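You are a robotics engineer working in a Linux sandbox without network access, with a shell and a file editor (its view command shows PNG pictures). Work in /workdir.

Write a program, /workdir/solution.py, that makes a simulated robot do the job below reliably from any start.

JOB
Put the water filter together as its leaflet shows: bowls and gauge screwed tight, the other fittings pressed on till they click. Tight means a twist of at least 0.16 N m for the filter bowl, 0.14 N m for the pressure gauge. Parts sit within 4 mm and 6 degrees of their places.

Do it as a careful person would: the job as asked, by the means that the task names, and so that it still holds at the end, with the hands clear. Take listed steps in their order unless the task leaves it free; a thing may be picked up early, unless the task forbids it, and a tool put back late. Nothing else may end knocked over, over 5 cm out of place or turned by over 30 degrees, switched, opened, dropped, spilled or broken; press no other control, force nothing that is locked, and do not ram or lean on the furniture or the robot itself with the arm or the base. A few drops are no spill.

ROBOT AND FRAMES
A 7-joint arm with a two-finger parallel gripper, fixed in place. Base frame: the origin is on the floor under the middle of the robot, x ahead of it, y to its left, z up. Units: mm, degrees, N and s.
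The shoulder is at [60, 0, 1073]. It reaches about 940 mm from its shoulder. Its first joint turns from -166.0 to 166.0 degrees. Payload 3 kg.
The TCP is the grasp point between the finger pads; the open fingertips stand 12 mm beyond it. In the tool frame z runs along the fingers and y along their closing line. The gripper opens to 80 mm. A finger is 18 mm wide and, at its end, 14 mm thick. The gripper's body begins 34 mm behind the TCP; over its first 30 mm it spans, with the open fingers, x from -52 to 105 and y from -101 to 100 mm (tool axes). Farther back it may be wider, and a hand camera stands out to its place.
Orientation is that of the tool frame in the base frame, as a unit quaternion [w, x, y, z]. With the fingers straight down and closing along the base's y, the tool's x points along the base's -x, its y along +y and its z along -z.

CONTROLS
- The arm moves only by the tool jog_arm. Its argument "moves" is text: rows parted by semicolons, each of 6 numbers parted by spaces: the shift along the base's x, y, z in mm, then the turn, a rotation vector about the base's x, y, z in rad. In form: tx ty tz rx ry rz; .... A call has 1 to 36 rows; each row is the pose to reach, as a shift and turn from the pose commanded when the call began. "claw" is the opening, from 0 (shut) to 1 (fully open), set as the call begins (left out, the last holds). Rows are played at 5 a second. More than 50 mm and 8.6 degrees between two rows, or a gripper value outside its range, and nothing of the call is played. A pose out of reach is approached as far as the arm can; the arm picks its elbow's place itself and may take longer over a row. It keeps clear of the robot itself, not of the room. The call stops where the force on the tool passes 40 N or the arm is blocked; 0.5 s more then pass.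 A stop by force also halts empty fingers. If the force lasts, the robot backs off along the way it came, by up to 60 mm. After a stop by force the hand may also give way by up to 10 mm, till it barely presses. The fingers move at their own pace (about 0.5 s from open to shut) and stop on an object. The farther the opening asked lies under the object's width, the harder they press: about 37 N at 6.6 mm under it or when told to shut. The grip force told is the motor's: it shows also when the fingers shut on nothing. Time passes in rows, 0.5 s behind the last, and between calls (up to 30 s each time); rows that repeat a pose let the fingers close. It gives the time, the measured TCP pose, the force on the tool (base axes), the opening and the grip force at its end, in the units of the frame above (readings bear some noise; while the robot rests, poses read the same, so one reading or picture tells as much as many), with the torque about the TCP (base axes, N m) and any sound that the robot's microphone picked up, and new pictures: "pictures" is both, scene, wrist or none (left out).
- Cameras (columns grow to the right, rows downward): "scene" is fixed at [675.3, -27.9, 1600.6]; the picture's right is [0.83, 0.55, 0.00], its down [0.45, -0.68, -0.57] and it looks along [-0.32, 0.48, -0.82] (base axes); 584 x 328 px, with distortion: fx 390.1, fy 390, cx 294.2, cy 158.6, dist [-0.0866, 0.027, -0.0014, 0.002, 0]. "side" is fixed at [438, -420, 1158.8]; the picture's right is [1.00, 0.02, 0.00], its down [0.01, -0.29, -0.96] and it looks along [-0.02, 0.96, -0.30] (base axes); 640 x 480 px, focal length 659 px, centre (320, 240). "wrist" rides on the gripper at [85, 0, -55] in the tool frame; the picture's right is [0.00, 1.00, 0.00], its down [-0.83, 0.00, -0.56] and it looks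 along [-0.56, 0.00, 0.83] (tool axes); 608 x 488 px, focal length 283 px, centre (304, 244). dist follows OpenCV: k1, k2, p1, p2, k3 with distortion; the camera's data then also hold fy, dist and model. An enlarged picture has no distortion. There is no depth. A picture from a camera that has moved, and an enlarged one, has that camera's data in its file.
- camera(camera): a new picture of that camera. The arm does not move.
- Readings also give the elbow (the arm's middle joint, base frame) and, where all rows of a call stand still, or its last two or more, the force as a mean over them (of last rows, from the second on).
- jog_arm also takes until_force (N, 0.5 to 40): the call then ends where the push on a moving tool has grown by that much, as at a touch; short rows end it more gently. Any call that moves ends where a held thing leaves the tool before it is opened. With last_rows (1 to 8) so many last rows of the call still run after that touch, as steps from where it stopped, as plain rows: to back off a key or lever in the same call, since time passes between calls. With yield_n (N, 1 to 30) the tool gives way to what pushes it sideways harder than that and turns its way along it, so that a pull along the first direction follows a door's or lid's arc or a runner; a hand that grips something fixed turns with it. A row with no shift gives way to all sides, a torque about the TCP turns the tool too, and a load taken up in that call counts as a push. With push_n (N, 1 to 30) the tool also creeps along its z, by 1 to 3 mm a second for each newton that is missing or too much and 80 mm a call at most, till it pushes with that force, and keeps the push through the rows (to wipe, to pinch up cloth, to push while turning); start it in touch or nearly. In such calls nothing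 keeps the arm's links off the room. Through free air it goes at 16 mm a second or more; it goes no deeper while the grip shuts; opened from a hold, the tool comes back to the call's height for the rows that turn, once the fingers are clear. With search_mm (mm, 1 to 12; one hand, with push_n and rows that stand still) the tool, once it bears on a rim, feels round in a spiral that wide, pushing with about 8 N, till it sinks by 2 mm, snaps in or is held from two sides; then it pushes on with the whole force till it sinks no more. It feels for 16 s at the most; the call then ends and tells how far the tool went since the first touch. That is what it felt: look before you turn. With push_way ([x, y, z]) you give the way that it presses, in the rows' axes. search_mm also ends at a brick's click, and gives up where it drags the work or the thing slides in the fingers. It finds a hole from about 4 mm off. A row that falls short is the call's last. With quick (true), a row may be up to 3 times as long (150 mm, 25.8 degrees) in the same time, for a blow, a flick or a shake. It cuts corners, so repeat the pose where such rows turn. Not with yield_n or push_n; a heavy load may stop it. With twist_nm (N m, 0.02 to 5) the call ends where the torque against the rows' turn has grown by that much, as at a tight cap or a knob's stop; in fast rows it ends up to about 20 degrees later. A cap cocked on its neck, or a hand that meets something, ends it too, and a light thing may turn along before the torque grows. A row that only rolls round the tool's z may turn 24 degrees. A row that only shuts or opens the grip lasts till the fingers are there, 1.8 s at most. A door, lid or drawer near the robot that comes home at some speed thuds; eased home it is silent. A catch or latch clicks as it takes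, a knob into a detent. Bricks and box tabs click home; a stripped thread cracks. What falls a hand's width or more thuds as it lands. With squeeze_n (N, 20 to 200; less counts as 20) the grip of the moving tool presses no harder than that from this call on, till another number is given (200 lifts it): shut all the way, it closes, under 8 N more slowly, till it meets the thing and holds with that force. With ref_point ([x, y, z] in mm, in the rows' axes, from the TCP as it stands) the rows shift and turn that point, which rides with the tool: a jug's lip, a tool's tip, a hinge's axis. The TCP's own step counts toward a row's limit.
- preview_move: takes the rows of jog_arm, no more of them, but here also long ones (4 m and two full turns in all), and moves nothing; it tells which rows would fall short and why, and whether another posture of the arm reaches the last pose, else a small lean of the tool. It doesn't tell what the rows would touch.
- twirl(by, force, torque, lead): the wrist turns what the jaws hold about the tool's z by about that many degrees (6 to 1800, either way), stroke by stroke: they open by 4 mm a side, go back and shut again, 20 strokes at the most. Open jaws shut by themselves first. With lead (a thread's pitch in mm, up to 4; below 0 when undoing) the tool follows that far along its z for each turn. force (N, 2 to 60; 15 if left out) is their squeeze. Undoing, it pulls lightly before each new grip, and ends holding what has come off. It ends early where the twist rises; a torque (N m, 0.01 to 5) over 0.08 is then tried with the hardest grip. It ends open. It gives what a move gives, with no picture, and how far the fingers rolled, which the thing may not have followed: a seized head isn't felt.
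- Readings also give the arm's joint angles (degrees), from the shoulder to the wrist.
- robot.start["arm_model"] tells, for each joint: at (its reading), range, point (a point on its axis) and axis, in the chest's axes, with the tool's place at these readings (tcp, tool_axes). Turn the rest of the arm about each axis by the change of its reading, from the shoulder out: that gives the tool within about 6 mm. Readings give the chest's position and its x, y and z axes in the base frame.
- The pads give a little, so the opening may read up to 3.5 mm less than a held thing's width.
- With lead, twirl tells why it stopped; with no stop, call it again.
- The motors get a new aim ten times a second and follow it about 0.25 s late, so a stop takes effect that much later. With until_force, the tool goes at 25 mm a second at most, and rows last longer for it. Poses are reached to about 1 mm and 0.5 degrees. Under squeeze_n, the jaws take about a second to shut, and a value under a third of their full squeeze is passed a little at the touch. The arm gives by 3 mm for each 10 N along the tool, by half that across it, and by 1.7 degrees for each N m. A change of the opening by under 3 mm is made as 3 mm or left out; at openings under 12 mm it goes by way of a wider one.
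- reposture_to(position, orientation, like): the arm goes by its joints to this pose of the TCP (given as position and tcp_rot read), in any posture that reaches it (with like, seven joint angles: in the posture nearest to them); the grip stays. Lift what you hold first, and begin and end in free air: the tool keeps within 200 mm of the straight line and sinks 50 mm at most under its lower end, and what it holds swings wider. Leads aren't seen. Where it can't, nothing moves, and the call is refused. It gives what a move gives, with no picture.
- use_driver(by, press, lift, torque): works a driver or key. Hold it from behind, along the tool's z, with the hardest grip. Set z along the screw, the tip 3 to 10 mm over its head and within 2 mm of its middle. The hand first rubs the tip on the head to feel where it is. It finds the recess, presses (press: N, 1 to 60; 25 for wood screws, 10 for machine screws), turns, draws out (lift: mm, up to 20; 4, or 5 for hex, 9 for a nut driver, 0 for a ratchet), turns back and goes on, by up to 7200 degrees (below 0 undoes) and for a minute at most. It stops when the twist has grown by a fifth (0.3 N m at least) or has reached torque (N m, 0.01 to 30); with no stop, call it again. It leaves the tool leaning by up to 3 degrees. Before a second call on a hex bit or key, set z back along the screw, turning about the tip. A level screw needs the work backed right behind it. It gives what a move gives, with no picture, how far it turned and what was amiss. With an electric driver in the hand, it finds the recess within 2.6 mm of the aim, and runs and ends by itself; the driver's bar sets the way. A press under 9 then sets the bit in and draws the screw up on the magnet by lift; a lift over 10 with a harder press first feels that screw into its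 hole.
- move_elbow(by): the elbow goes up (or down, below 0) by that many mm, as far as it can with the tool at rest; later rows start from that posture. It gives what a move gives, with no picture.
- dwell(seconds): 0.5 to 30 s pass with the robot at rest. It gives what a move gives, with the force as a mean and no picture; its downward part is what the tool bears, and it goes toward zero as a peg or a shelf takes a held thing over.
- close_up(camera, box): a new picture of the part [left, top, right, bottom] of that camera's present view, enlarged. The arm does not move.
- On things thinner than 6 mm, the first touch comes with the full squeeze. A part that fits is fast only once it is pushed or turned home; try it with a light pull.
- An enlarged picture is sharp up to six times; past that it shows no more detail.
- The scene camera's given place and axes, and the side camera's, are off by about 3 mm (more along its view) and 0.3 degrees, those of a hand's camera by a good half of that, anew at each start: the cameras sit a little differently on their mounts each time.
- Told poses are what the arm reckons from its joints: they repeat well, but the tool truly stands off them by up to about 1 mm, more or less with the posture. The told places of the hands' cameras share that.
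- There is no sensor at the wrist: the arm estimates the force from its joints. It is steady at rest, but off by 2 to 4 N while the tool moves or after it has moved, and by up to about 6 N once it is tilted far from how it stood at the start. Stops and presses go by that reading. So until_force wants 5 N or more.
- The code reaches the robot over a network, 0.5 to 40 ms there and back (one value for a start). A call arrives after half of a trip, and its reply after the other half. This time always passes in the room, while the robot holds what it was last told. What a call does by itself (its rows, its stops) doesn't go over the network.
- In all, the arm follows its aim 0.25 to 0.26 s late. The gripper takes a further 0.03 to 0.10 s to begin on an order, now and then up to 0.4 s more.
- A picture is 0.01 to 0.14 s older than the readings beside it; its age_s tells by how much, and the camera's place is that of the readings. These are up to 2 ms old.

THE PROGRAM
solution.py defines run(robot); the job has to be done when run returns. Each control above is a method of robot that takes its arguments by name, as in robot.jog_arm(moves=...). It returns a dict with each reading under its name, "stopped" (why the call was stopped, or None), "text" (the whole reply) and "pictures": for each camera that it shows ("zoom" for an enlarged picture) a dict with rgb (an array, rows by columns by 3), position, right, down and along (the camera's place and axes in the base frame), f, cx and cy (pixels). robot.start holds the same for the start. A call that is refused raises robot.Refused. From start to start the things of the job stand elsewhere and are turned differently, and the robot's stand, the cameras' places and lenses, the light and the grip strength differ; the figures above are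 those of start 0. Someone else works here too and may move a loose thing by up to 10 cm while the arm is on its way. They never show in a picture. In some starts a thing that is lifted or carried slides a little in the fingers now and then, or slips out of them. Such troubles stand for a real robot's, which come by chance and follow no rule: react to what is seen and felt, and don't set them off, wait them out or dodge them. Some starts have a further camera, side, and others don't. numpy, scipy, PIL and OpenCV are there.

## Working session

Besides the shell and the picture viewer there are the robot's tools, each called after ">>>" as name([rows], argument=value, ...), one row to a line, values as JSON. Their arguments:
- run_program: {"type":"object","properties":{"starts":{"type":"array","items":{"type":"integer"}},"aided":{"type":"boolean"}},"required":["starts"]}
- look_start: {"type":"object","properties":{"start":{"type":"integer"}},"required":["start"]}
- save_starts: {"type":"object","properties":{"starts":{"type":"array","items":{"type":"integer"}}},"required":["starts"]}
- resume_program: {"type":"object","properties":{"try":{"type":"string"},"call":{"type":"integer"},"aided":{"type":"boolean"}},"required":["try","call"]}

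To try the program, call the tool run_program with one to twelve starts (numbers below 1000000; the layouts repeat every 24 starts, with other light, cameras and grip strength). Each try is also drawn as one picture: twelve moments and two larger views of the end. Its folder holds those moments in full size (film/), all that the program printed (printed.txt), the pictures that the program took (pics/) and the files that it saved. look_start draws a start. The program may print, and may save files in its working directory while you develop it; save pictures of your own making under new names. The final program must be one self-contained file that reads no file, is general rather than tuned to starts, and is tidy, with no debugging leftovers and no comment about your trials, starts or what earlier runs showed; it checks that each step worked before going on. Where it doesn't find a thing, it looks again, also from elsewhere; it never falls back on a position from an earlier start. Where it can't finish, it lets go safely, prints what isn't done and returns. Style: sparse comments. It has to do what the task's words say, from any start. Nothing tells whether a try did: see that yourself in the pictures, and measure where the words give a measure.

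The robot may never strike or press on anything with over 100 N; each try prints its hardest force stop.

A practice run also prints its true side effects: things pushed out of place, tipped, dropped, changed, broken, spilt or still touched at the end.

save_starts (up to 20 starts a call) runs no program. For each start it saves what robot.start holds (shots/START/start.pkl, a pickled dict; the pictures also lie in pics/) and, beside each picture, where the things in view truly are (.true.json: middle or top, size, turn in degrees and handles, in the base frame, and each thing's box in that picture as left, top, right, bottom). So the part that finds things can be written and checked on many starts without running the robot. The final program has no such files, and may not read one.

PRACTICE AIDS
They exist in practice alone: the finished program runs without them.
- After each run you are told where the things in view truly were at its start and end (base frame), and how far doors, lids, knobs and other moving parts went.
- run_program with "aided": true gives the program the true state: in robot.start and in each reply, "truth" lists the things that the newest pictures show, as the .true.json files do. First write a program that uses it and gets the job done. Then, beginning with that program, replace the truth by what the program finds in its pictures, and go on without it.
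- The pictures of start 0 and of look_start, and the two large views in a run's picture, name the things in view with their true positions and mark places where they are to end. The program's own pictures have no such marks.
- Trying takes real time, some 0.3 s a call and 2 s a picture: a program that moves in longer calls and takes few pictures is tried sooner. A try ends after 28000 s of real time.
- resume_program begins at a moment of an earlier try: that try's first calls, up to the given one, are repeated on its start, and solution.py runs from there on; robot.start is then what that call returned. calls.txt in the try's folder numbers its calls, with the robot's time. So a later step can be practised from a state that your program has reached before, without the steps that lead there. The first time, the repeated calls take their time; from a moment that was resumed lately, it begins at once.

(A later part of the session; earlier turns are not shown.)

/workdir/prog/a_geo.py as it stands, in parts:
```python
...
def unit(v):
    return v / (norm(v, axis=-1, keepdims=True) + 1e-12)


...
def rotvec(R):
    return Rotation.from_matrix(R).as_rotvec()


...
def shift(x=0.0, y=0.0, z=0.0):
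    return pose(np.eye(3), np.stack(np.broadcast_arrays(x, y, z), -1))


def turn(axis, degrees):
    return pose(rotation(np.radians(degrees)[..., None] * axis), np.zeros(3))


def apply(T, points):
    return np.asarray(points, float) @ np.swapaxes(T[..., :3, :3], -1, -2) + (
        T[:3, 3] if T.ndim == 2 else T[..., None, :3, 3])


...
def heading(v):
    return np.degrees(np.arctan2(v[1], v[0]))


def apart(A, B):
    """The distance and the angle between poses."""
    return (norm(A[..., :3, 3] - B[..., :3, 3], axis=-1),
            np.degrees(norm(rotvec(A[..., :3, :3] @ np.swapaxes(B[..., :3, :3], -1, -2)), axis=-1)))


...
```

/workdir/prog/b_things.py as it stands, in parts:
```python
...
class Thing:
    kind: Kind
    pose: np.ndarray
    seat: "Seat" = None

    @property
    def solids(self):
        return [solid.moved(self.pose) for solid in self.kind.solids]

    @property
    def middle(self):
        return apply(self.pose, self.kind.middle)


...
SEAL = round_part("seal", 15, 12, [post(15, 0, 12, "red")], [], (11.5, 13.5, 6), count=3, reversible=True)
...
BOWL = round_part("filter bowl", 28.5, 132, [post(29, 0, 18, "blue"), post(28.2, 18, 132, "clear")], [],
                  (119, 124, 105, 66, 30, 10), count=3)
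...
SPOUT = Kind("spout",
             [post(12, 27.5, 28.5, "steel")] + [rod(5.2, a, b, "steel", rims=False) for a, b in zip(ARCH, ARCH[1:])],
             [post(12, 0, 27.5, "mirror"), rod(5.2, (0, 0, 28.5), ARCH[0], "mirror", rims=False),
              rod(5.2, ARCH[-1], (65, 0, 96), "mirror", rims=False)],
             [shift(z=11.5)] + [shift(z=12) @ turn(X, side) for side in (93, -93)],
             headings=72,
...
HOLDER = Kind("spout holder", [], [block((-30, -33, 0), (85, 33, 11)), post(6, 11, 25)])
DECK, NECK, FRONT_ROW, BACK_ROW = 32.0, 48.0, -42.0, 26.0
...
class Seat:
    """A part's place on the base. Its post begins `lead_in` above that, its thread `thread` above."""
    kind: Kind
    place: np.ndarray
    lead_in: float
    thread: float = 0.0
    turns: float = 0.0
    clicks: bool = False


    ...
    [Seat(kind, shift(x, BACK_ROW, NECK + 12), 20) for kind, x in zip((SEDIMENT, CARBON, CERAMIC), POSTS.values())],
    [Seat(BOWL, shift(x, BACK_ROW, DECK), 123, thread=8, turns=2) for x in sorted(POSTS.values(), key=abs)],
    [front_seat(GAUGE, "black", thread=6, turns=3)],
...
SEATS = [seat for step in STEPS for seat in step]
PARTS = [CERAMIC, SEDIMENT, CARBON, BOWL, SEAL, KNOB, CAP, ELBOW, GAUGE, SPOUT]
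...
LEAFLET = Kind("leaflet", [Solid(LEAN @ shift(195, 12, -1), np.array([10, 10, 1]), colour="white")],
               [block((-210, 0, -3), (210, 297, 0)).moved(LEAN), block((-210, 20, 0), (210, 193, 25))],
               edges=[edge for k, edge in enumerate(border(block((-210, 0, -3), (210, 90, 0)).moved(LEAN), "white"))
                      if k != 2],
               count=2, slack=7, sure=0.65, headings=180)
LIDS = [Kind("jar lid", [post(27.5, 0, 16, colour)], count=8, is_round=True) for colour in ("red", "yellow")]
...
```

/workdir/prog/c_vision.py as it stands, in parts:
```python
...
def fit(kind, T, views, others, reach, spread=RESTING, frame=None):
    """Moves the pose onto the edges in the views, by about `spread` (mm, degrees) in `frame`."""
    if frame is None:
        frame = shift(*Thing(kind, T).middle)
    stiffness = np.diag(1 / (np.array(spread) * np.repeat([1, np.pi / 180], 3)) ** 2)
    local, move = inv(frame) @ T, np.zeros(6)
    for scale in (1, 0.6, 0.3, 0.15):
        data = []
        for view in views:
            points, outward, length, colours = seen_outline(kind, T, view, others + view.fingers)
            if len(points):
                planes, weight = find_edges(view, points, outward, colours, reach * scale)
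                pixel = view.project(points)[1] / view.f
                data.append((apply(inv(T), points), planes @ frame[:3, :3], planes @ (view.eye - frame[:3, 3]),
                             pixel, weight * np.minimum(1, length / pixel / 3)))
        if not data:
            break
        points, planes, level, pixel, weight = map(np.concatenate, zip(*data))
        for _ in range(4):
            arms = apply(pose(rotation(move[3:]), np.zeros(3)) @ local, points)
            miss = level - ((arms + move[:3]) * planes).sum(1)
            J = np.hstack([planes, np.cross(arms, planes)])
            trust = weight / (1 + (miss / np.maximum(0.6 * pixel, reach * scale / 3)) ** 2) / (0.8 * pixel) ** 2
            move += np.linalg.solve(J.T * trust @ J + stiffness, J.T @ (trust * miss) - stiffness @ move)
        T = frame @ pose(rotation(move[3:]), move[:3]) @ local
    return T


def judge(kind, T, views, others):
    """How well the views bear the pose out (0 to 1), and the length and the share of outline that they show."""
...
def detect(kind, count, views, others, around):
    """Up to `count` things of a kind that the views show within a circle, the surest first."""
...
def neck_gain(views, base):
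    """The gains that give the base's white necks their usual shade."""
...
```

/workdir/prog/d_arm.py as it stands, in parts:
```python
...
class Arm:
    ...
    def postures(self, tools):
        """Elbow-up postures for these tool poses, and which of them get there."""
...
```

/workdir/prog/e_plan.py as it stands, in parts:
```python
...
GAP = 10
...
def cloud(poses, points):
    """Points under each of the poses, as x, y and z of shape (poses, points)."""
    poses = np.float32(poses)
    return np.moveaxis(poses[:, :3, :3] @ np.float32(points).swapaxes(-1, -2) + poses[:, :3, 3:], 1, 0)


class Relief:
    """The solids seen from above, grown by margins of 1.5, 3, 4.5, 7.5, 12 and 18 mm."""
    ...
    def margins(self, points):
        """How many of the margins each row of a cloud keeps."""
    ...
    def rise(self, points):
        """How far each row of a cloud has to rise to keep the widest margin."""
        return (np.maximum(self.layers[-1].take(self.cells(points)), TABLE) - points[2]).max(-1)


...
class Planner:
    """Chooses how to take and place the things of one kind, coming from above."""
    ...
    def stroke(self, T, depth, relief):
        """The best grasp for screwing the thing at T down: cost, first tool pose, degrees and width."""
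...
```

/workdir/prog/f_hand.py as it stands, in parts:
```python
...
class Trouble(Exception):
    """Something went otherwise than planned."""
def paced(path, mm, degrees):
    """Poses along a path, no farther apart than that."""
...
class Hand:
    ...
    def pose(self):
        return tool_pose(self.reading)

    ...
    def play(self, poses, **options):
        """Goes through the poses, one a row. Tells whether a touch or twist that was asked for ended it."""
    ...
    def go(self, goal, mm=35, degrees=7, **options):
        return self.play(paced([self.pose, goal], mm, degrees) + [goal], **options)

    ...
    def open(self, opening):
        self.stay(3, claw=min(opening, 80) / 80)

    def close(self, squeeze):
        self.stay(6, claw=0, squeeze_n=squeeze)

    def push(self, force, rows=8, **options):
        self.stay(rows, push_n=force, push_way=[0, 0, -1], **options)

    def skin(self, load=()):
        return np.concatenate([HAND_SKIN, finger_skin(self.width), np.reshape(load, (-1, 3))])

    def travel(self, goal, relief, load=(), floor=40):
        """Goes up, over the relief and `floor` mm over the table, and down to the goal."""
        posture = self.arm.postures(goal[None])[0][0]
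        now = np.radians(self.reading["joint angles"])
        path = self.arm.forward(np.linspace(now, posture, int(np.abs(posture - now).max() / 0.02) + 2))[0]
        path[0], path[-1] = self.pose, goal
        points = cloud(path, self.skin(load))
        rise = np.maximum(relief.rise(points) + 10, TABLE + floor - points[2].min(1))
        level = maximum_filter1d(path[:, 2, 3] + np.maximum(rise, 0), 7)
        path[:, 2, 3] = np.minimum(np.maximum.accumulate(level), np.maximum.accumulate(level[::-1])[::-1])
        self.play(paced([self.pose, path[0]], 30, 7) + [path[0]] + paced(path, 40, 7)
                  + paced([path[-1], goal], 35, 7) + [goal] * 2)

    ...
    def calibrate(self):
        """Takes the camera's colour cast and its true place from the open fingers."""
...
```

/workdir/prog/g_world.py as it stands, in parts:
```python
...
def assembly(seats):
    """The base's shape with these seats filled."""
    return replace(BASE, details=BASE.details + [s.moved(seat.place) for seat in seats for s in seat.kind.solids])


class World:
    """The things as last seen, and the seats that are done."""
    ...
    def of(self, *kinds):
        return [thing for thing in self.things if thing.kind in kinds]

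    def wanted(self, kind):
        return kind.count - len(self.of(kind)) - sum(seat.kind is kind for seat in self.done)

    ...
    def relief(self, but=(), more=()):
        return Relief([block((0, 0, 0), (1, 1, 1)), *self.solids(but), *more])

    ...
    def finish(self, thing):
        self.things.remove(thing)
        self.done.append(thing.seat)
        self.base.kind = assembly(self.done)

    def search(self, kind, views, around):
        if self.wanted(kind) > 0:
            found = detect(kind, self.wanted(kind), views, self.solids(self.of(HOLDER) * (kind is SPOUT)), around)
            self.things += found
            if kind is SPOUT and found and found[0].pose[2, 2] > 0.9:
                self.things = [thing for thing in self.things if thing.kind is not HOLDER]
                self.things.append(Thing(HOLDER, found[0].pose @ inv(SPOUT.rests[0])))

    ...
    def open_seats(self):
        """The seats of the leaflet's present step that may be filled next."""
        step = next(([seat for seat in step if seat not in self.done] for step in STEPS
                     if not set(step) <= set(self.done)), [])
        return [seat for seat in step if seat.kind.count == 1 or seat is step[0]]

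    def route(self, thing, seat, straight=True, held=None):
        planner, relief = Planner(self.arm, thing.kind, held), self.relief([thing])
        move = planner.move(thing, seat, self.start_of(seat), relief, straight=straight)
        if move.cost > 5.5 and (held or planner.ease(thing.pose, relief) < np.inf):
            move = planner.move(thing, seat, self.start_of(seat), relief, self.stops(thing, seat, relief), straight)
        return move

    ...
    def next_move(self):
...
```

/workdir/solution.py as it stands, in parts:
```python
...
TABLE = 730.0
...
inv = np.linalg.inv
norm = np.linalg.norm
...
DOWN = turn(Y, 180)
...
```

```bash
cd /workdir && cat src/devlib.py | head -80; echo ------; cat src/e9.py; echo -----; cat src/e10.py; echo ----; cat vt.py
```

```text
import numpy as np, json, pickle
from scipy.spatial.transform import Rotation as Rot
from PIL import Image
np.set_printoptions(precision=2, suppress=True, linewidth=160)
def rv(v): return Rot.from_rotvec(v).as_matrix()
def rlog(R): return Rot.from_matrix(R).as_rotvec()
def rz(d): return rv([0,0,np.radians(d)])
def ry(d): return rv([0,np.radians(d),0])
def rx(d): return rv([np.radians(d),0,0])
def q2R(q): return Rot.from_quat([q[1],q[2],q[3],q[0]]).as_matrix()
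def R2q(R):
    q=Rot.from_matrix(R).as_quat(); return [float(q[3]),float(q[0]),float(q[1]),float(q[2])]
DOWN=np.diag([-1.,1,-1])
class Dev:
    def __init__(s,robot):
        s.robot=robot; s.r=robot.start; s.p=np.array(s.r['position'],float); s.R=q2R(s.r['tcp_rot']); s.n=0; s.log=[]
    def note(s,r,quiet=False):
        s.r=r
        if not quiet:
            extra=[l for l in r['text'].split('\n') if l.split(':')[0] not in ('time','position','tcp_rot','ft_force','wrist_torque','width','grip_force','joint angles','elbow','chest position','chest axes','truth')]
            print(r['time'],r['position'],'F',r['ft_force'],'T',r['wrist_torque'],'w',r['width'],r['grip_force'],r['stopped'] or '',*[e for e in extra if not e.startswith(('joints allow','mean force'))])
        return r
    def sync(s):
        s.p=np.array(s.r['position'],float); s.R=q2R(s.r['tcp_rot'])
    def go(s,p,R=None,step=40,astep=8,hold=0,quiet=False,**kw):
        p=np.array(p,float); R=s.R if R is None else R
        while True:
            d=p-s.p; w=rlog(R@s.R.T)
            n=max(1,int(np.ceil(max(np.linalg.norm(d)/step,np.degrees(np.linalg.norm(w))/astep))))
            m=min(n,36-hold)
            rows=[np.r_[d,w]*(i+1)/n for i in range(m)]
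            if m==n: rows+=[rows[-1]]*hold
            r=s.robot.jog_arm(moves='; '.join(' '.join(f'{x:.5f}' for x in row) for row in rows),**kw)
            s.p=s.p+d*m/n; s.R=rv(w*m/n)@s.R
            s.note(r,quiet)
            if r['stopped'] or 'push_n' in kw:
                s.sync(); return r
            if m==n: return r
    def rel(s,d,**kw): return s.go(s.p+np.array(d,float),**kw)
    def claw(s,w,n=3,quiet=False,**kw):
        return s.note(s.robot.jog_arm(moves='; '.join(['0 0 0 0 0 0']*n),claw=w/80,**kw),quiet)
    def pic(s,name,cam='wrist',box=None):
        if box is None:
            r=s.robot.camera(camera=cam); p=r['pictures'][cam]
        else:
            r=s.robot.close_up(camera=cam,box=[float(b) for b in box]); p=r['pictures']['zoom']
        p=dict(p); p['tcp']=s.r['position']; p['rot']=s.r['tcp_rot']; p['width']=s.r['width']; p['truth']=r.get('truth'); p['keys']=list(r.keys())
        Image.fromarray(p['rgb']).save(name+'.png'); pickle.dump(p,open(name+'.pkl','wb'))
        return p
    def truth(s,name):
        t=s.robot.start['truth']
        t=t['things'] if isinstance(t,dict) else t
        return [x for x in t if x['name']==name]
def proj(c,P):
    d=np.asarray(P,float)-c['position']
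    return np.stack([c['cx']+c['f']*(d@c['right'])/(d@c['along']),c['cy']+c['f']*(d@c['down'])/(d@c['along'])],-1)
def boxat(c,P,half):
    u=proj(c,P); h=half*c['f']/((np.asarray(P)-c['position'])@c['along'])
    H,W=c['rgb'].shape[:2]
    return [max(0,u[0]-h),max(0,u[1]-h*H/W),min(W,u[0]+h),min(H,u[1]+h*H/W)]
def goto(d,ch,T,quiet=True):
    q,ok=ch.postures(T)
    if not ok[0]: print('no ik'); return False
    r=d.robot.reposture_to(position=[float(x) for x in T[:3,3]],orientation=R2q(T[:3,:3]),like=[float(x) for x in np.degrees(q[0])]); d.p=T[:3,3].copy(); d.R=T[:3,:3].copy(); d.note(r,quiet)
    return True
------
B=np.array([467,596.4,762]); Rb=rz(-48)
def pick(d,ch,T,w,up=120):
    T0=T.copy(); T0[2,3]+=up
    goto(d,ch,T0); d.claw(w,quiet=True)
    d.go(T[:3,3]+[0,0,20],T[:3,:3],quiet=True); d.go(T[:3,3],step=8,hold=1,quiet=True)
    d.claw(0,n=5); d.rel([0,0,up],hold=2,quiet=True)
def tr(p,n): return [(t['centre'],t['yaw'],t['tilt']) for t in p['truth'] if n in t['name']]
def run(robot):
    d=Dev(robot); ch=Chain(robot.start); side=robot.start['pictures'].get('side')
    R=rz(42)@DOWN
    pick(d,ch,pose(R,[165,592,749]),50,220)
    t=B+Rb@[-52,-42,0]
    goto(d,ch,pose(R,t+[0,0,200]))
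    d.go(t+[0,0,45],R,hold=2)
    d.go(t+[0,0,15],step=4,until_force=6)
    d.rel([0,0,0],hold=5,push_n=8,push_way=[0,0,-1])
    print(tr(d.pic('g'),'gauge'))
    for k in range(8):
        r=robot.twirl(by=270,force=15,torque=0.2,lead=1.5); print(r['text'].split('\n')[-3:-1],r['position'],r['stopped']); d.note(r,True); d.sync()
        print(tr(d.pic(f't{k}'),'gauge'))
        if 'twist' in r['text']: break
    d.claw(0,n=6)
    R0=d.R.copy(); p=d.p.copy()
    for a in [0,2,4,6,8,10,12,14,16,20,24,28]:
        r=d.go(p,rz(-a)@R0,hold=2,quiet=True)
        print(a,np.round(np.degrees(rlog(q2R(r['tcp_rot'])@R0.T))[2],1),r['wrist_torque'][2],[l for l in r['text'].split('\n') if 'hear' in l],end=' | ')
    d.claw(45,quiet=True); d.rel([0,0,220],quiet=True)
    p=d.pic('g2'); print(tr(p,'gauge'),tr(p,'base'))
    c=np.array([475,310,0])-rz(-59)@[29.5-1.5,0,0]+[0,0,741+118]
    pick(d,ch,pose(rz(-59+180)@DOWN,c),40,130)
    d.pic('sheld')
    b=[t for t in p['truth'] if 'base' in t['name']][0]
    t=np.array([*b['centre'][:2],762])+rz(b['yaw'])@[104+1.5,-42,0]
    R=rz(b['yaw']+180)@DOWN
    goto(d,ch,pose(R,t+[0,0,240]))
    d.go(t+[0,0,145],R,hold=2); d.pic('sh')
    d.go(t+[0,0,110],step=4,until_force=6)
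    for f in (8,14,20,30):
        d.rel([0,0,0],hold=7,push_n=f,push_way=[0,0,-1])
    d.claw(30,quiet=True); d.rel([0,0,100],quiet=True)
    print(tr(d.pic('end'),'spout'))
-----
def run(robot):
    d=Dev(robot); ch=Chain(robot.start)
    k=0
    def fz(w):
        nonlocal k
        d.pic(f'f{k}',box=[114,250,494,488]); k+=1
    fz(80); d.pic('u0'); fz(80)
    for w in (50,24,80):
        d.claw(w,n=5,quiet=True); fz(w)
    tr={}
    for nm,dist,half in (('filter spout',230,110),('inlet elbow',170,35)):
        if nm=='filter spout':
            T=pose(rz(200)@ry(34)@DOWN,[450,200,1100]); goto(d,ch,T); p=d.pic('o1'); fz(80)
            for x in p['truth']: tr[x['name']]=x
        if nm not in tr:
            T=pose(rz(230)@ry(34)@DOWN,[250,400,1100]); goto(d,ch,T); p=d.pic('o2'); fz(80)
            for x in p['truth']: tr[x['name']]=x
        c=np.array(tr[nm]['centre'],float); az=np.degrees(np.arctan2(c[1],c[0]-60))
        for j,(a,t) in enumerate([(0,-5),(-70,-5),(70,-5),(160,0),(0,34)]):
            R=rz(az+a)@ry(t)@DOWN
            along=R@np.array([-0.5627,0,0.8267]); P=c-along*(dist+(40 if j==4 else 0))-R@np.array([85,0,-55.])
            P[2]=max(P[2],935 if 'spout' in nm else 850)
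            if not goto(d,ch,pose(R,P)): continue
            d.rel([0,0,0],hold=1,quiet=True)
            cam={'position':P+R@[85,0,-55.],'right':R[:,1],'down':R@[-.8267,0,-.5627],'along':along,'f':282.8,'cx':304,'cy':244,'rgb':np.zeros((488,608))}
            d.pic(f'{nm[-5:]}{j}',box=boxat(cam,c,half*1.25))
        fz(80); d.rel([0,0,150],quiet=True)
----
import sys,time,pickle,glob,json
exec(''.join(open(f).read() for f in sorted(glob.glob('/workdir/prog/[a-c]_*.py'))))
from PIL import Image
np.set_printoptions(precision=2,suppress=True,linewidth=160)
def L(f): return pickle.load(open(f,'rb'))
OFFS=L('/workdir/tmp/offs.pkl')
def V(f,off=None,gain=None):
    if off is None: off=OFFS.get(int(f.split('start')[1].split('/')[0]),(0,0,0)) if '010_' in f else (0,0,0)
    p=L(f); a=(p,tool_pose({'tcp_rot':p['rot'],'position':p['tcp']}),p['width'],np.array(off,float))
    if gain is None: gain=white_gain(View(*a,1),p['width'])
    v=View(*a,gain); v.p=p; return v
def draw(v,things,s=2,extra=()):
    im=cv2.resize(v.p['rgb'],None,fx=s,fy=s,interpolation=cv2.INTER_CUBIC)
    for t in things:
        oth=[x for o in things if o is not t for x in o.solids]+v.fingers
        P=seen_outline(t.kind,t.pose,v,oth)[0]
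        for u in v.project(P)[0]: cv2.circle(im,(int((u[0]+.5)*s),int((u[1]+.5)*s)),1 if s>1.5 else 0,(0,255,0),-1)
    return im
def save(n,im): Image.fromarray(im).save('/workdir/tmp/'+n+'.png')
def yaw(T): return np.degrees(np.arctan2(T[1,0],T[0,0]))
NAMES={'filter base':BASE,'cartridge seal':SEAL,'filter bowl':BOWL,'carbon cartridge':CARBON,'tap knob':KNOB,'pressure gauge':GAUGE,'filter spout':SPOUT,'inlet elbow':ELBOW,'sediment cartridge':SEDIMENT,'ceramic cartridge':CERAMIC,'drain cap':CAP}
def truths(vs):
    d={}
    for v in vs:
        for x in v.p['truth']: d[(x['name'],tuple(np.round(np.array(x['centre'])/3)))]=x
    return list(d.values())
def true_poses(x):
    k=NAMES[x['name']]; c=np.array(x['centre'],float); Rz=turn(Z,x['yaw'])
    if k is SPOUT: return [shift(*c)@Rz@shift(-29.5,0,-73.5)]
    if k is ELBOW:
        return [shift(c[0],c[1],TABLE)@Rz@turn(Z,a)@r@shift(-7,0,-16) for r in k.rests[:2] for a in (0,180)] if x['tilt']>45 else [shift(*c)@Rz@shift(-7,0,-16)]
    if x['tilt']>45: return [shift(c[0],c[1],TABLE)@Rz@turn(Z,a)@k.rests[1]@shift(z=-x['size'][2]/2) for a in (0,180)]
    return [shift(c[0],c[1],TABLE)@Rz]
def rectv(v,O,ex,ey,xr,yr,s=4,grid=10):
    xs=np.arange(xr[0],xr[1],1/s); ys=np.arange(yr[1],yr[0],-1/s); A,B=np.meshgrid(xs,ys)
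    u=v.project(np.array(O,float)+A[...,None]*ex+B[...,None]*ey)[0].astype(np.float32)
    im=cv2.remap(v.p['rgb'],u[...,0],u[...,1],cv2.INTER_CUBIC); o=im.copy()
    for x in range(int(np.ceil(xr[0]/grid))*grid,int(xr[1]),grid): cv2.line(o,(int((x-xr[0])*s),0),(int((x-xr[0])*s),im.shape[0]),(255,255,0) if x%(5*grid)==0 else (0,255,255),1)
    for y in range(int(np.ceil(yr[0]/grid))*grid,int(yr[1]),grid): cv2.line(o,(0,int((yr[1]-y)*s)),(im.shape[1],int((yr[1]-y)*s)),(255,255,0) if y%(5*grid)==0 else (0,255,255),1)
    return cv2.addWeighted(im,.75,o,.25,0)

CENTRE={BASE:(0,0,40),SEAL:(0,0,6),BOWL:(0,0,66),CARBON:(0,0,47),SEDIMENT:(0,0,47),CERAMIC:(0,0,47),KNOB:(0,0,12),GAUGE:(0,0,14),CAP:(0,0,10),SPOUT:(29.5,0,73),ELBOW:(7,0,16)}
```

```bash
cd /workdir && for r in 013_start27 014_start27 015_start27 016_start32; do echo == $r; tail -25 runs/$r/printed.txt | cut -c1-220; done; cat lay.py
```

```text
== 013_start27
Traceback (most recent call last):
  File "solution.py", line 144, in run
    pick(d,ch,pose(R,[165,592,749]),50,220)
    ~~~~^^^^^^^^^^^^^^^^^^^^^^^^^^^^^^^^^^^
  File "solution.py", line 137, in pick
    goto(d,ch,T0); d.claw(w,quiet=True)
    ~~~~^^^^^^^^^
  File "solution.py", line 64, in goto
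    r=d.robot.reposture_to(position=[float(x) for x in T[:3,3]],orientation=R2q(T[:3,:3]),like=[float(x) for x in np.degrees(q[0])]); d.p=T[:3,3].copy(); d.R=T[:3,:3].copy(); d.note(r,quiet)
Refused: it found no way there; nothing moved
== 014_start27
2 [-0.   0.  -1.8] [-0.18, -0.18, -0.07] [0.3, 1.2, -1.2] []
4 [ 0.1 -0.  -4.1] [-0.37, -0.31, 0.05] [0.2, 1.9, -1.0] []
6 [ 0.  -0.  -5.8] [-0.39, -0.15, 0.07] [0.3, 1.7, -1.5] []
8 [-0.1 -0.  -8. ] [-0.27, -0.06, 0.11] [0.3, 1.7, -1.5] []
10 [ -0.   0. -10.] [-0.32, -0.06, -0.03] [1.3, 2.3, -1.3] []
12 [  0.1  -0.  -11.8] [-0.32, -0.11, -0.04] [1.4, 1.7, -1.0] []
158.3 [400.5, 607.9, 777.2] F [-0.5, 2.3, 0.0] T [-0.3, -0.09, 0.09] w 40.0 0.0 
knob
167.6 [353.7, 442.9, 746.3] F [2.6, 2.9, 0.4] T [-0.39, 0.16, 0.15] w 30.0 40.9 
173.2 [470.4, 529.4, 807.3] F [-0.6, 2.8, 0.9] T [-0.28, -0.1, -0.12] w 30.0 41.2 
175.3 [470.7, 529.6, 789.3] F [-1.0, 2.2, -1.4] T [-0.27, -0.21, 0.0] w 30.0 40.9 stopped in row 7: the force on the tool changed by as much as was asked; the commanded pose now lies on the row's line, as far along as th
177.4 [470.2, 529.4, 779.9] F [-3.4, -2.7, 8.2] T [-0.04, -0.24, 0.04] w 30.0 40.5 
179.6 [470.2, 529.5, 779.7] F [-4.5, -4.2, 13.0] T [-0.06, -0.23, 0.04] w 30.0 41.2 
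181.7 [470.0, 529.3, 778.5] F [-6.8, -7.3, 19.5] T [0.02, -0.34, -0.16] w 30.0 41.3  heard: snap
183.8 [470.0, 529.4, 778.4] F [-8.6, -10.6, 29.7] T [-0.03, -0.27, -0.14] w 30.0 40.5 
185.6 [470.0, 529.4, 778.3] F [-6.9, -8.0, 22.5] T [0.06, -0.3, -0.15] w 30.0 41.1 
cap
199.6 [537.8, 419.0, 754.0] F [-2.5, 2.3, 16.3] T [-1.75, 0.84, -0.12] w 21.1 41.4  stops so far: 1, the hardest at 40 N
206.5 [435.8, 567.8, 806.9] F [-1.7, 3.0, 0.3] T [-0.39, -0.25, 0.03] w 21.1 41.0  stops so far: 1, the hardest at 40 N
208.2 [436.0, 567.5, 796.6] F [-1.9, 3.6, 0.1] T [-0.24, -0.22, -0.08] w 21.1 41.1 stopped in row 4: the force on the tool changed by as much as was asked; the commanded pose now lies on the row's line, as far along as t
210.3 [435.5, 568.0, 785.8] F [-2.9, 0.9, 5.0] T [-0.47, -0.23, -0.12] w 21.1 41.0  heard: snap stops so far: 1, the hardest at 40 N
212.4 [435.5, 568.1, 785.8] F [-4.2, -2.1, 13.8] T [-0.48, -0.2, -0.1] w 21.0 40.5  stops so far: 1, the hardest at 40 N
214.6 [435.5, 568.1, 785.7] F [-5.2, -4.4, 19.1] T [-0.43, -0.24, -0.11] w 21.1 41.3  stops so far: 1, the hardest at 40 N
216.7 [435.5, 568.2, 785.4] F [-7.6, -8.9, 29.9] T [-0.45, -0.26, -0.16] w 21.1 40.8  stops so far: 1, the hardest at 40 N
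218.4 [435.6, 568.2, 785.3] F [-6.3, -6.1, 22.8] T [-0.39, -0.28, -0.17] w 21.1 40.5  stops so far: 1, the hardest at 40 N
== 015_start27
8.1 [164.7, 592.2, 749.4] F [0.8, 0.9, -1.3] T [-0.07, 0.12, 0.15] w 30.0 41.3 
14.9 [401.0, 606.8, 806.8] F [-0.2, 1.1, 0.8] T [-0.13, 0.01, 0.1] w 30.0 41.3 
16.9 [400.8, 607.0, 786.9] F [-0.8, 1.0, 1.2] T [-0.17, -0.11, 0.08] w 30.0 41.3 stopped in row 8: the force on the tool changed by as much as was asked; the commanded pose now lies on the row's line, as far along as the
18.7 [400.8, 607.0, 786.9] F [-2.5, -2.1, 8.6] T [-0.23, -0.08, 0.08] w 30.0 40.6 
[([401.0, 607.0, 782.0], 99.0, 0)]
['chest axes: [[1.0, 0.0, 0.0], [0.0, 1.0, 0.0], [0.0, 0.0, 1.0]]', 'fingers rolled: 270.0'] [401.1, 606.7, 786.0] None
[([401.0, 607.0, 780.0], -171.0, 0)]
['chest axes: [[1.0, 0.0, 0.0], [0.0, 1.0, 0.0], [0.0, 0.0, 1.0]]', 'fingers rolled: 270.0'] [401.1, 607.3, 785.0] None
[([401.0, 607.0, 779.0], -81.0, 0)]
['chest axes: [[1.0, 0.0, 0.0], [0.0, 1.0, 0.0], [0.0, 0.0, 1.0]]', 'fingers rolled: 270.0'] [401.3, 606.7, 784.0] None
[([401.0, 607.0, 778.0], 10.0, 0)]
['fingers rolled: 230.0', 'strokes: 4'] [400.6, 606.4, 782.5] the twist at the wrist rose to the torque asked for
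[([400.0, 607.0, 776.0], 106.0, 0)]
119.7 [400.6, 606.4, 782.5] F [-0.7, 1.7, 1.0] T [-0.21, 0.03, 0.04] w 29.5 41.2 
0 0.0 0.04 [] | 2 -1.8 0.27 [] | 4 -3.7 0.24 [] | 6 -5.7 0.19 [] | 8 -7.5 0.35 [] | 10 -9.0 0.53 [] | 12 -10.8 0.75 [] | 14 -12.7 0.91 [] | 16 -14.6 0.91 [] | 20 -18.8 0.75 [] | 24 -23.1 0.53 [] | 28 -27.0 0.58 [] | [([4
144.9 [460.5, 334.3, 859.4] F [-0.8, 3.3, -0.1] T [-0.31, -0.14, 0.14] w 9.9 40.8 
150.1 [506.3, 489.4, 906.7] F [-1.3, 0.8, -1.5] T [-0.16, -0.09, -0.11] w 9.9 41.0 
152.7 [506.8, 490.2, 881.5] F [-1.4, 0.7, 1.2] T [-0.15, -0.27, 0.14] w 9.9 41.2 stopped in row 9: the force on the tool changed by as much as was asked; the commanded pose now lies on the row's line, as far along as the
154.8 [506.5, 490.0, 880.6] F [-1.3, 1.5, 6.3] T [-0.22, -0.16, 0.12] w 9.9 41.1 
156.9 [505.4, 490.8, 879.5] F [-4.8, 0.8, 12.9] T [-0.34, -0.28, 0.04] w 9.9 40.6  heard: snap
159.1 [505.4, 490.8, 879.5] F [-7.0, -1.8, 20.2] T [-0.32, -0.25, 0.03] w 9.9 41.0 
161.2 [505.5, 490.9, 879.5] F [-9.9, -5.1, 29.4] T [-0.32, -0.22, 0.04] w 9.9 41.1 
[([525.0, 469.0, 836.0], -48.0, 0), ([473.0, 313.0, 743.0], -59.0, 0)]
== 016_start32
import json,numpy as np,pickle
def layout(s):
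    d={}
    for c in ('scene','wrist','side'):
        try: t=json.load(open(f'/workdir/shots/{s}/pics/000_{c}.true.json'))['things']
        except FileNotFoundError: continue
        for x in t: d[(x['name'],tuple(x['centre']))]=x
    return list(d.values())
if __name__=='__main__':
    A=[];S=[]
    for s in range(24):
        ts=layout(s); b=[x for x in ts if x['name']=='filter base'][0]; c=np.array(b['centre'][:2])-[60,0]; r=np.linalg.norm(c); e=c/r; n=np.array([-e[1],e[0]])
        P=np.array([[(np.array(x['centre'][:2])-[60,0]-c)@v for v in (e,n)] for x in ts if x['name']!='jar lid'])
        sc=pickle.load(open(f'/workdir/shots/{s}/start.pkl','rb'))['pictures']['scene']; h=np.array(sc['position'])+np.array(sc['along'])*(730-sc['position'][2])/sc['along'][2]
        print(s,len(P),round(r),round((b['yaw']+90-np.degrees(np.arctan2(c[1],c[0]))+180)%360-180),P.min(0).round(),P.max(0).round(),np.round([(h[:2]-[60,0]-c)@v for v in (e,n)]),end=' | ' if s%2==0 else '\n')
```

```bash
cd /workdir && python3 - <<'EOF'
import re
def sub(f,a,b,cnt=1):
    s=open(f).read(); assert a in s,(f,a); open(f,'w').write(s.replace(a,b,cnt))
# things
sub('prog/b_things.py','''    seat: "Seat" = None

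    @property
    def solids(self):
        return [solid.moved(self.pose)''','''    seat: "Seat" = None
    turned: float = 0.0

    @property
    def solids(self):
        return [solid.moved(self.pose)''')
sub('prog/b_things.py','''    """A part's place on the base. Its post begins `lead_in` above that, its thread `thread` above."""''',
 '''    """A part's place on the base. It meets its post `lead_in` above that, its thread `thread` above."""''')
sub('prog/b_things.py','Seat(BOWL, shift(x, BACK_ROW, DECK), 123,','Seat(BOWL, shift(x, BACK_ROW, DECK), 16,')
# vision: a round thing's spin is held
sub('prog/c_vision.py','''    local, move = inv(frame) @ T, np.zeros(6)
''','''    local, move = inv(frame) @ T, np.zeros(6)
    stiffness[3:, 3:] += 1e6 * kind.is_round * np.outer(local[:3, 2], local[:3, 2])
''')
# hand: travel ends above the goal
sub('prog/f_hand.py','''        """Goes up, over the relief and `floor` mm over the table, and down to the goal."""''',
'''        """Goes to the goal, or as far above it as keeps off the relief and `floor` mm over the table."""''')
sub('prog/f_hand.py','''        self.play(paced([self.pose, path[0]], 30, 7) + [path[0]] + paced(path, 40, 7)
                  + paced([path[-1], goal], 35, 7) + [goal] * 2)''','''        self.play(paced([self.pose, path[0]], 30, 7) + [path[0]] + paced(path, 40, 7) + [path[-1]])''')
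sub('prog/g_world.py','''    def search(self, kind, views, around):
        if self.wanted(kind) > 0:
            found = detect(kind, self.wanted(kind), views, self.solids(self.of(HOLDER) * (kind is SPOUT)), around)
''','''    def put(self, thing, T):
        if thing is self.base:
            for rider in self.things:
                if rider.seat:
                    rider.pose = T @ inv(thing.pose) @ rider.pose
        thing.pose = T

    def follow(self, thing, views):
        """Refits a thing. Tells whether the views bear it out; None if they show too little of its place."""
        others = self.solids([thing])
        if judge(thing.kind, thing.pose, views, others)[2] < 0.15:
            return None
        T = fit(thing.kind, thing.pose, views, others, 6)
        if judge(thing.kind, T, views, others)[0] < thing.kind.sure:
            return False
        self.put(thing, T)
        return True

    def search(self, kind, views, around):
        if self.wanted(kind) > 0:
            found = detect(kind, self.wanted(kind), views, self.solids(self.of(HOLDER) * (kind is SPOUT)), around)
''')
EOF
cat > prog/h_job.py <<'EOF'
# ---------------------------------------------------------------- the job

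IN_HAND = (3, 0.5, 3, 1, 6, 1)
LOOSELY_IN_HAND = (3, 2, 3, 10, 10, 10)
SURVEY = np.array([(-70, 230), (-70, -190), (-130, 10)])


class Lost(Trouble):
    """A thing isn't where it was."""


class Job:
    def __init__(self, robot):
        self.hand = Hand(robot)
        self.world = World(self.hand.arm)
        self.held = None
        self.surveys = 0
        self.chance = np.random.default_rng(0)
        scene = robot.start["pictures"]["scene"]
        eye, along = np.array(scene["position"]), np.array(scene["along"])
        self.search_at = (eye + along * (TABLE - eye[2]) / along[2])[:2]

    def travel(self, goal, floor=40):
        but, load = [], ()
        if self.held:
            but, load = [self.held.thing], apply(inv(self.held.grasp), skin(self.held.thing.kind.solids, 8))
        self.hand.travel(goal, self.world.relief(but), load, floor)

    def look(self):
        view = self.hand.look()
        if self.held:
            self.held.thing.pose = self.hand.pose @ inv(self.held.grasp)
        return view

    def look_down(self, spot):
        shoulder = self.hand.arm.shoulder[:2]
        out = unit(spot - shoulder) * np.clip(norm(spot - shoulder), 450, 680)
        camera = shift(*shoulder + out, TABLE + 460) @ turn(Z, heading(out) + 165) @ turn(Y, 34) @ DOWN
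        self.travel(camera @ shift(-85, 0, 55), floor=150 if self.held else 300)
        return self.look()

    def find_base(self, views):
        world = self.world
        if world.base and world.follow(world.base, views) is not False:
            return True
        others = world.solids([world.base] + [thing for thing in world.things if thing.seat]) if world.base else []
        found = detect(assembly(world.done), 1, views, others, (self.hand.arm.shoulder[:2], 1100))
        if found and world.base:
            world.put(world.base, found[0].pose)
        elif found:
            world.base = found[0]
            world.things += found
        return bool(found)

    def survey(self):
        """Looks over the table from above, each time from other places, and finds what is missing."""
        hand, world = self.hand, self.world
        jitter = self.chance.normal(0, 50 * min(self.surveys, 2), (4, 2))
        self.surveys += 1
        views = [self.look_down(self.search_at + jitter[3] / 3)]
        middle = world.base.pose[:2, 3] if self.find_base(views) else self.search_at
        out = unit(middle - hand.arm.shoulder[:2])
        views += [self.look_down(middle + spot) for spot in (SURVEY + jitter[:3]) @ [out, (-out[1], out[0])]]
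        if not self.find_base(views):
            raise Lost("the base isn't to be seen")
        middle = world.base.pose[:2, 3]
        if world.ground is None:
            gain = neck_gain(views, world.base)
            hand.gain = hand.gain * gain
            for view in views:
                view.rgb *= gain
            world.search(LEAFLET, views, (middle + 450 * out, 700))
        for thing in world.of(*PARTS, *LIDS):
            if not thing.seat and not (self.held and thing is self.held.thing) and world.follow(thing, views) is False:
                world.things.remove(thing)
        for kind in LIDS * (world.ground is None) + PARTS:
            world.search(kind, views, (middle, 520))
        if world.ground is None:
            feet = [thing.pose[:2, 3] if thing.kind is LEAFLET else thing.middle[:2] for thing in world.things]
            world.ground = cv2.convexHull(np.float32(feet))
        self.search_at = None

    def lose(self, thing, why):
        self.search_at = thing.middle[:2]
        if thing is not self.world.base:
            self.world.things.remove(thing)
        raise Lost(f"{thing.kind.name} {why}")

    def is_free(self, tool, thing):
        points = cloud(shift(z=[2]) @ tool, self.hand.skin())
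        return self.hand.arm.postures(tool[None])[1][0] and self.world.relief([thing]).margins(points)[0] > 0

    def straddle(self, thing, tool, width):
        """Brings the open fingers around a thing, to `tool` as far as the thing is where it was."""
        hand, world = self.hand, self.world
        grasp = inv(thing.pose) @ tool
        hand.open(width + GAP)
        hover = shift(z=max(60, Relief(thing.solids).rise(cloud(tool[None], hand.skin()))[0]))
        self.travel(hover @ tool)
        if hand.go(hover @ tool, until_force=10):
            raise Trouble("something is in the hand's way")
        views = [self.look()]
        for other in world.things:
            if other is not thing and other.kind in PARTS and not other.seat and norm(other.middle - thing.middle) < 200:
                world.follow(other, views)
        anchor = world.base if thing.seat else thing
        if not world.follow(anchor, views):
            self.lose(anchor, "isn't where it was")
        tool = thing.pose @ grasp
        if not self.is_free(tool, thing):
            raise Trouble(f"no room around the {thing.kind.name}")
        hand.go(hover @ tool)
        if hand.go(tool, mm=5, until_force=8) and apart(hand.pose, tool)[0] > 2:
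            raise Trouble(f"the fingers met something at the {thing.kind.name}")
        return tool

    def take(self, move):
        hand, thing = self.hand, move.thing
        tool = self.straddle(thing, move.source @ move.grasp, move.grip.width)
        hand.close(20 if thing.kind is SEAL else 200)
        if not -6 < hand.width - move.grip.width < 3:
            hand.open(move.grip.width + GAP)
            self.lose(thing, "wasn't caught")
        off = inv(tool) @ hand.pose
        move.grasp = move.grasp @ shift(off[0, 3], 0, off[2, 3]) @ turn(Y, np.degrees(rotvec(off[:3, :3])[1]))
        self.held, thing.seat = move, None

    def sight(self):
        """Finds how the held thing lies in the fingers, and where the base is."""
        move, world = self.held, self.world
        thing, views = move.thing, [self.look()]
        spread = IN_HAND if move.grip.exact else LOOSELY_IN_HAND
        T = fit(thing.kind, thing.pose, views, world.solids([thing]), 6, spread, self.hand.pose)
        if judge(thing.kind, T, views, world.solids([thing]))[0] > thing.kind.sure:
            thing.pose, move.grasp = T, inv(T) @ self.hand.pose
        if move.goal != "table" and world.follow(world.base, views) is False:
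            self.lose(world.base, "isn't where it was")

    def lower(self, tool):
        """Lowers the held thing till it bears, feeling for its post if it comes down beside that."""
        hand = self.hand
        for _ in range(3):
            hand.go(shift(z=-2) @ tool, mm=3, until_force=6)
            if hand.pose[2, 3] - tool[2, 3] < 4:
                return
            hand.push(10, search_mm=5)
            tool = shift(*(hand.pose - tool)[:2, 3]) @ tool
        raise Trouble(f"the {self.held.thing.kind.name} doesn't go on")

    def press(self):
        hand = self.hand
        for force in (10, 17, 24, 30, 30):
            if "snap" not in hand.heard:
                hand.push(force)
        hand.push(2, rows=5)
        if "snap" not in hand.heard:
            raise Trouble(f"the {self.held.thing.kind.name} doesn't click")

    def deliver(self):
        hand, world, move = self.hand, self.world, self.held
        thing, seat, on_table = move.thing, move.seat, move.goal == "table"
        hover = shift(z=25 if on_table else seat.lead_in - seat.thread + 10)
        base = world.base.pose

        def moved(T):
            return T if on_table else world.base.pose @ inv(base) @ T

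        self.travel(shift(z=30) @ hover @ move.target @ move.grasp)
        for low in (False, True):
            self.sight()
            tool = moved(move.target) @ move.grasp
            if not self.is_free(tool, thing):
                raise Trouble(f"no room to put the {thing.kind.name} down")
            hand.go(shift(z=hand.pose[2, 3] - tool[2, 3]) @ tool)
            if not low and hand.go(hover @ tool, mm=5, until_force=8):
                raise Trouble(f"the {thing.kind.name} met something")
        hand.heard = ""
        if on_table:
            hand.go(shift(z=-1) @ tool, mm=3, until_force=6)
        else:
            self.lower(tool)
        if move.goal == "seat" and seat.clicks:
            self.press()
        self.let_go(move.grip.width)
        thing.pose, thing.seat = moved(move.rest), None if on_table else seat
        if move.goal == "seat" and not seat.turns:
            world.finish(thing)

    def let_go(self, width):
        self.hand.open(width + GAP)
        self.held = None
        self.hand.go(shift(z=60) @ self.hand.pose, mm=15)

    def screw(self, thing):
        """Turns a thing down stroke by stroke, slowly near the end, till it resists two grips in a row."""
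        hand, seat = self.hand, thing.seat
        cost, first, span, width = Planner(hand.arm, thing.kind).stroke(
            thing.pose, seat.thread, self.world.relief([thing]))
        if cost == np.inf:
            raise Trouble(f"no room to turn the {thing.kind.name}")
        first = self.straddle(thing, first, width)
        axis, full, stops = shift(*thing.pose[:3, 3]), 360 * seat.turns, 0

        def helix(degrees, turned):
            depth = seat.thread * np.minimum(turned / full, 1)
            return list(axis @ shift(z=-depth) @ turn(Z, -np.array(degrees)) @ inv(axis) @ first)

        while stops < 2:
            if thing.turned > 1.5 * full:
                raise Trouble(f"the {thing.kind.name} doesn't tighten")
            hand.close(200)
            if abs(hand.width - width) > 5:
                self.lose(thing, "wasn't caught")
            fast = np.clip(full - 80 - thing.turned, 0, span) * (not stops)
            angles = np.r_[np.arange(0, fast, 7.5), np.arange(fast, span, 1.5), span][1:]
            stopped = hand.play(helix(angles, thing.turned + angles + 60), twist_nm=0.45)
            gone = apart(hand.pose, first)[1]
            stops = (stops + 1 if gone < 10 else 1) if stopped else 0
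            thing.turned += gone
            back = np.linspace(gone, 0, int(gone / 7.5) + 2)
            hand.open(width + GAP)
            hand.play(helix(back, np.full(len(back), thing.turned)))
        self.let_go(width)
        self.world.finish(thing)

    def advance(self):
        world = self.world
        waiting = [thing for thing in world.things if thing.seat and thing.seat.turns]
        if self.search_at is not None:
            self.survey()
        elif self.held:
            self.deliver()
        elif waiting:
            self.screw(waiting[0])
        elif not any(world.of(seat.kind) for seat in world.open_seats()):
            self.search_at = world.base.pose[:2, 3]
            raise Lost(f"no {world.open_seats()[0].kind.name} is to be seen")
        else:
            move = world.next_move()
            if move is None:
                raise Trouble("the next part is out of reach")
            self.take(move)

    def recover(self):
        """Gets the hand clear after a trouble, and plans anew for what it still holds."""
        hand, world, move = self.hand, self.world, self.held
        if move and hand.width < move.grip.width - 8 or not move and hand.reading["grip_force"] > 5:
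            hand.open(hand.width + GAP)
            self.held = None
            if move:
                self.search_at = hand.pose[:2, 3]
                world.things.remove(move.thing)
        hand.go(shift(z=50) @ hand.pose, mm=15)
        if self.held and self.search_at is None:
            move.thing.pose = hand.pose @ inv(move.grasp)
            anew = world.route(move.thing, move.seat, move.goal == "seat", move)
            self.held = anew if anew.cost < np.inf else move


def run(robot):
    job, troubles = Job(robot), []
    job.hand.calibrate()
    while job.world.open_seats() and len(troubles) < 12:
        try:
            job.advance()
        except Trouble as trouble:
            troubles.append(trouble)
            print("Trouble:", trouble)
            job.recover()
    job.hand.go(shift(z=80) @ job.hand.pose)
    left = [seat.kind.name for seat in SEATS if seat not in job.world.done]
    print("Not done: " + ", ".join(left) if left else "The filter is put together.")
EOF
cat runs/016_start32/calls.txt | head -3; python3 - <<'EOF'
import json
print(json.dumps(json.load(open('/workdir/shots/0/pics/000_scene.true.json'))['things'][:3]))
EOF
```

```text
1 0.0 s close_up
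2 0.2 s camera
3 0.3 s close_up
[{"name": "filter base", "centre": [495.0, 502.0, 770.0], "size": [254.0, 134.0, 80.0], "yaw": -45.0, "tilt": 0, "foot_top_z": [730.0, 810.0], "box": [309, 132, 387, 226]}, {"name": "cartridge seal", "centre": [585.0, 605.0, 736.0], "size": [31.0, 29.0, 12.0], "yaw": -55.0, "tilt": 0, "foot_top_z": [730.0, 742.0], "box": [387, 160, 399, 172]}, {"name": "sediment cartridge", "centre": [394.0, 775.0, 777.0], "size": [39.0, 39.0, 95.0], "yaw": -69.0, "tilt": 0, "foot_top_z": [730.0, 825.0], "box": [353, 73, 369, 105]}]
```

```bash
cd /workdir && ls prog dev && wc -l prog/h_job.py && tail -20 prog/h_job.py && grep -n "def follow\|def put" prog/g_world.py && grep -n "is_round \* np.outer" prog/c_vision.py
```

```text
dev:
survey.py

prog:
a_geo.py
b_things.py
c_vision.py
d_arm.py
e_plan.py
f_hand.py
g_world.py
h_job.py
272 prog/h_job.py
        hand.go(shift(z=50) @ hand.pose, mm=15)
        if self.held and self.search_at is None:
            move.thing.pose = hand.pose @ inv(move.grasp)
            anew = world.route(move.thing, move.seat, move.goal == "seat", move)
            self.held = anew if anew.cost < np.inf else move


def run(robot):
    job, troubles = Job(robot), []
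    job.hand.calibrate()
    while job.world.open_seats() and len(troubles) < 12:
        try:
            job.advance()
        except Trouble as trouble:
            troubles.append(trouble)
            print("Trouble:", trouble)
            job.recover()
    job.hand.go(shift(z=80) @ job.hand.pose)
    left = [seat.kind.name for seat in SEATS if seat not in job.world.done]
    print("Not done: " + ", ".join(left) if left else "The filter is put together.")
35:    def put(self, thing, T):
42:    def follow(self, thing, views):
171:    stiffness[3:, 3:] += 1e6 * kind.is_round * np.outer(local[:3, 2], local[:3, 2])
```

```bash
cd /workdir && df -h . | tail -1; ls -la runs/018_start37 runs/018_start37/pics | head -40; cat mont.py
```

```text
/dev/vda        252G  2.3G   79G   3% /
runs/018_start37:
total 4752
drwxr-xr-x  4 agent agent    4096 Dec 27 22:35 .
drwxr-xr-x 42 agent agent    4096 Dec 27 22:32 ..
-rw-r--r--  1 agent agent     204 Jan  1  1970 calls.txt
drwxr-xr-x  2 agent agent    4096 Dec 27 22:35 film
-rw-r--r--  1 agent agent 1227567 Jan  1  1970 film.png
drwxr-xr-x  2 agent agent    4096 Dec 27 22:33 pics
-rw-r--r--  1 agent agent      38 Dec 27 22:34 printed.txt
-rw-r--r--  1 agent agent   43720 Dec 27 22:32 solution.py
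-rw-r--r--  1 agent agent 3566256 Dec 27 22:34 world.pkl

runs/018_start37/pics:
total 3512
drwxr-xr-x 2 agent agent   4096 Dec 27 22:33 .
drwxr-xr-x 4 agent agent   4096 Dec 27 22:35 ..
-rw-r--r-- 1 agent agent    268 Jan  1  1970 000_scene.json
-rw-r--r-- 1 agent agent 316709 Jan  1  1970 000_scene.png
-rw-r--r-- 1 agent agent    196 Jan  1  1970 000_side.json
-rw-r--r-- 1 agent agent 477961 Jan  1  1970 000_side.png
-rw-r--r-- 1 agent agent    191 Jan  1  1970 000_wrist.json
-rw-r--r-- 1 agent agent 454425 Jan  1  1970 000_wrist.png
-rw-r--r-- 1 agent agent    192 Jan  1  1970 003_zoom.json
-rw-r--r-- 1 agent agent 447575 Jan  1  1970 003_zoom.png
-rw-r--r-- 1 agent agent    198 Jan  1  1970 007_wrist.json
-rw-r--r-- 1 agent agent 458188 Jan  1  1970 007_wrist.png
-rw-r--r-- 1 agent agent    197 Jan  1  1970 010_wrist.json
-rw-r--r-- 1 agent agent 478694 Jan  1  1970 010_wrist.png
-rw-r--r-- 1 agent agent    198 Jan  1  1970 012_wrist.json
-rw-r--r-- 1 agent agent 469141 Jan  1  1970 012_wrist.png
-rw-r--r-- 1 agent agent    196 Jan  1  1970 015_wrist.json
-rw-r--r-- 1 agent agent 441465 Jan  1  1970 015_wrist.png
import sys
from PIL import Image
out,cols=sys.argv[1],int(sys.argv[2])
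fs=sys.argv[3:]
sc=1.0
if fs[0].startswith('s='): sc=float(fs[0][2:]); fs=fs[1:]
ims=[Image.open(f).convert('RGB') for f in fs]
ims=[i.resize((int(i.width*sc),int(i.height*sc)),Image.LANCZOS) if sc!=1 else i for i in ims]
w=max(i.width for i in ims); h=max(i.height for i in ims)
M=Image.new('RGB',(w*cols,h*((len(ims)+cols-1)//cols)))
for k,i in enumerate(ims): M.paste(i,((k%cols)*w,(k//cols)*h))
M.save('/workdir/tmp/'+out+'.png')
```

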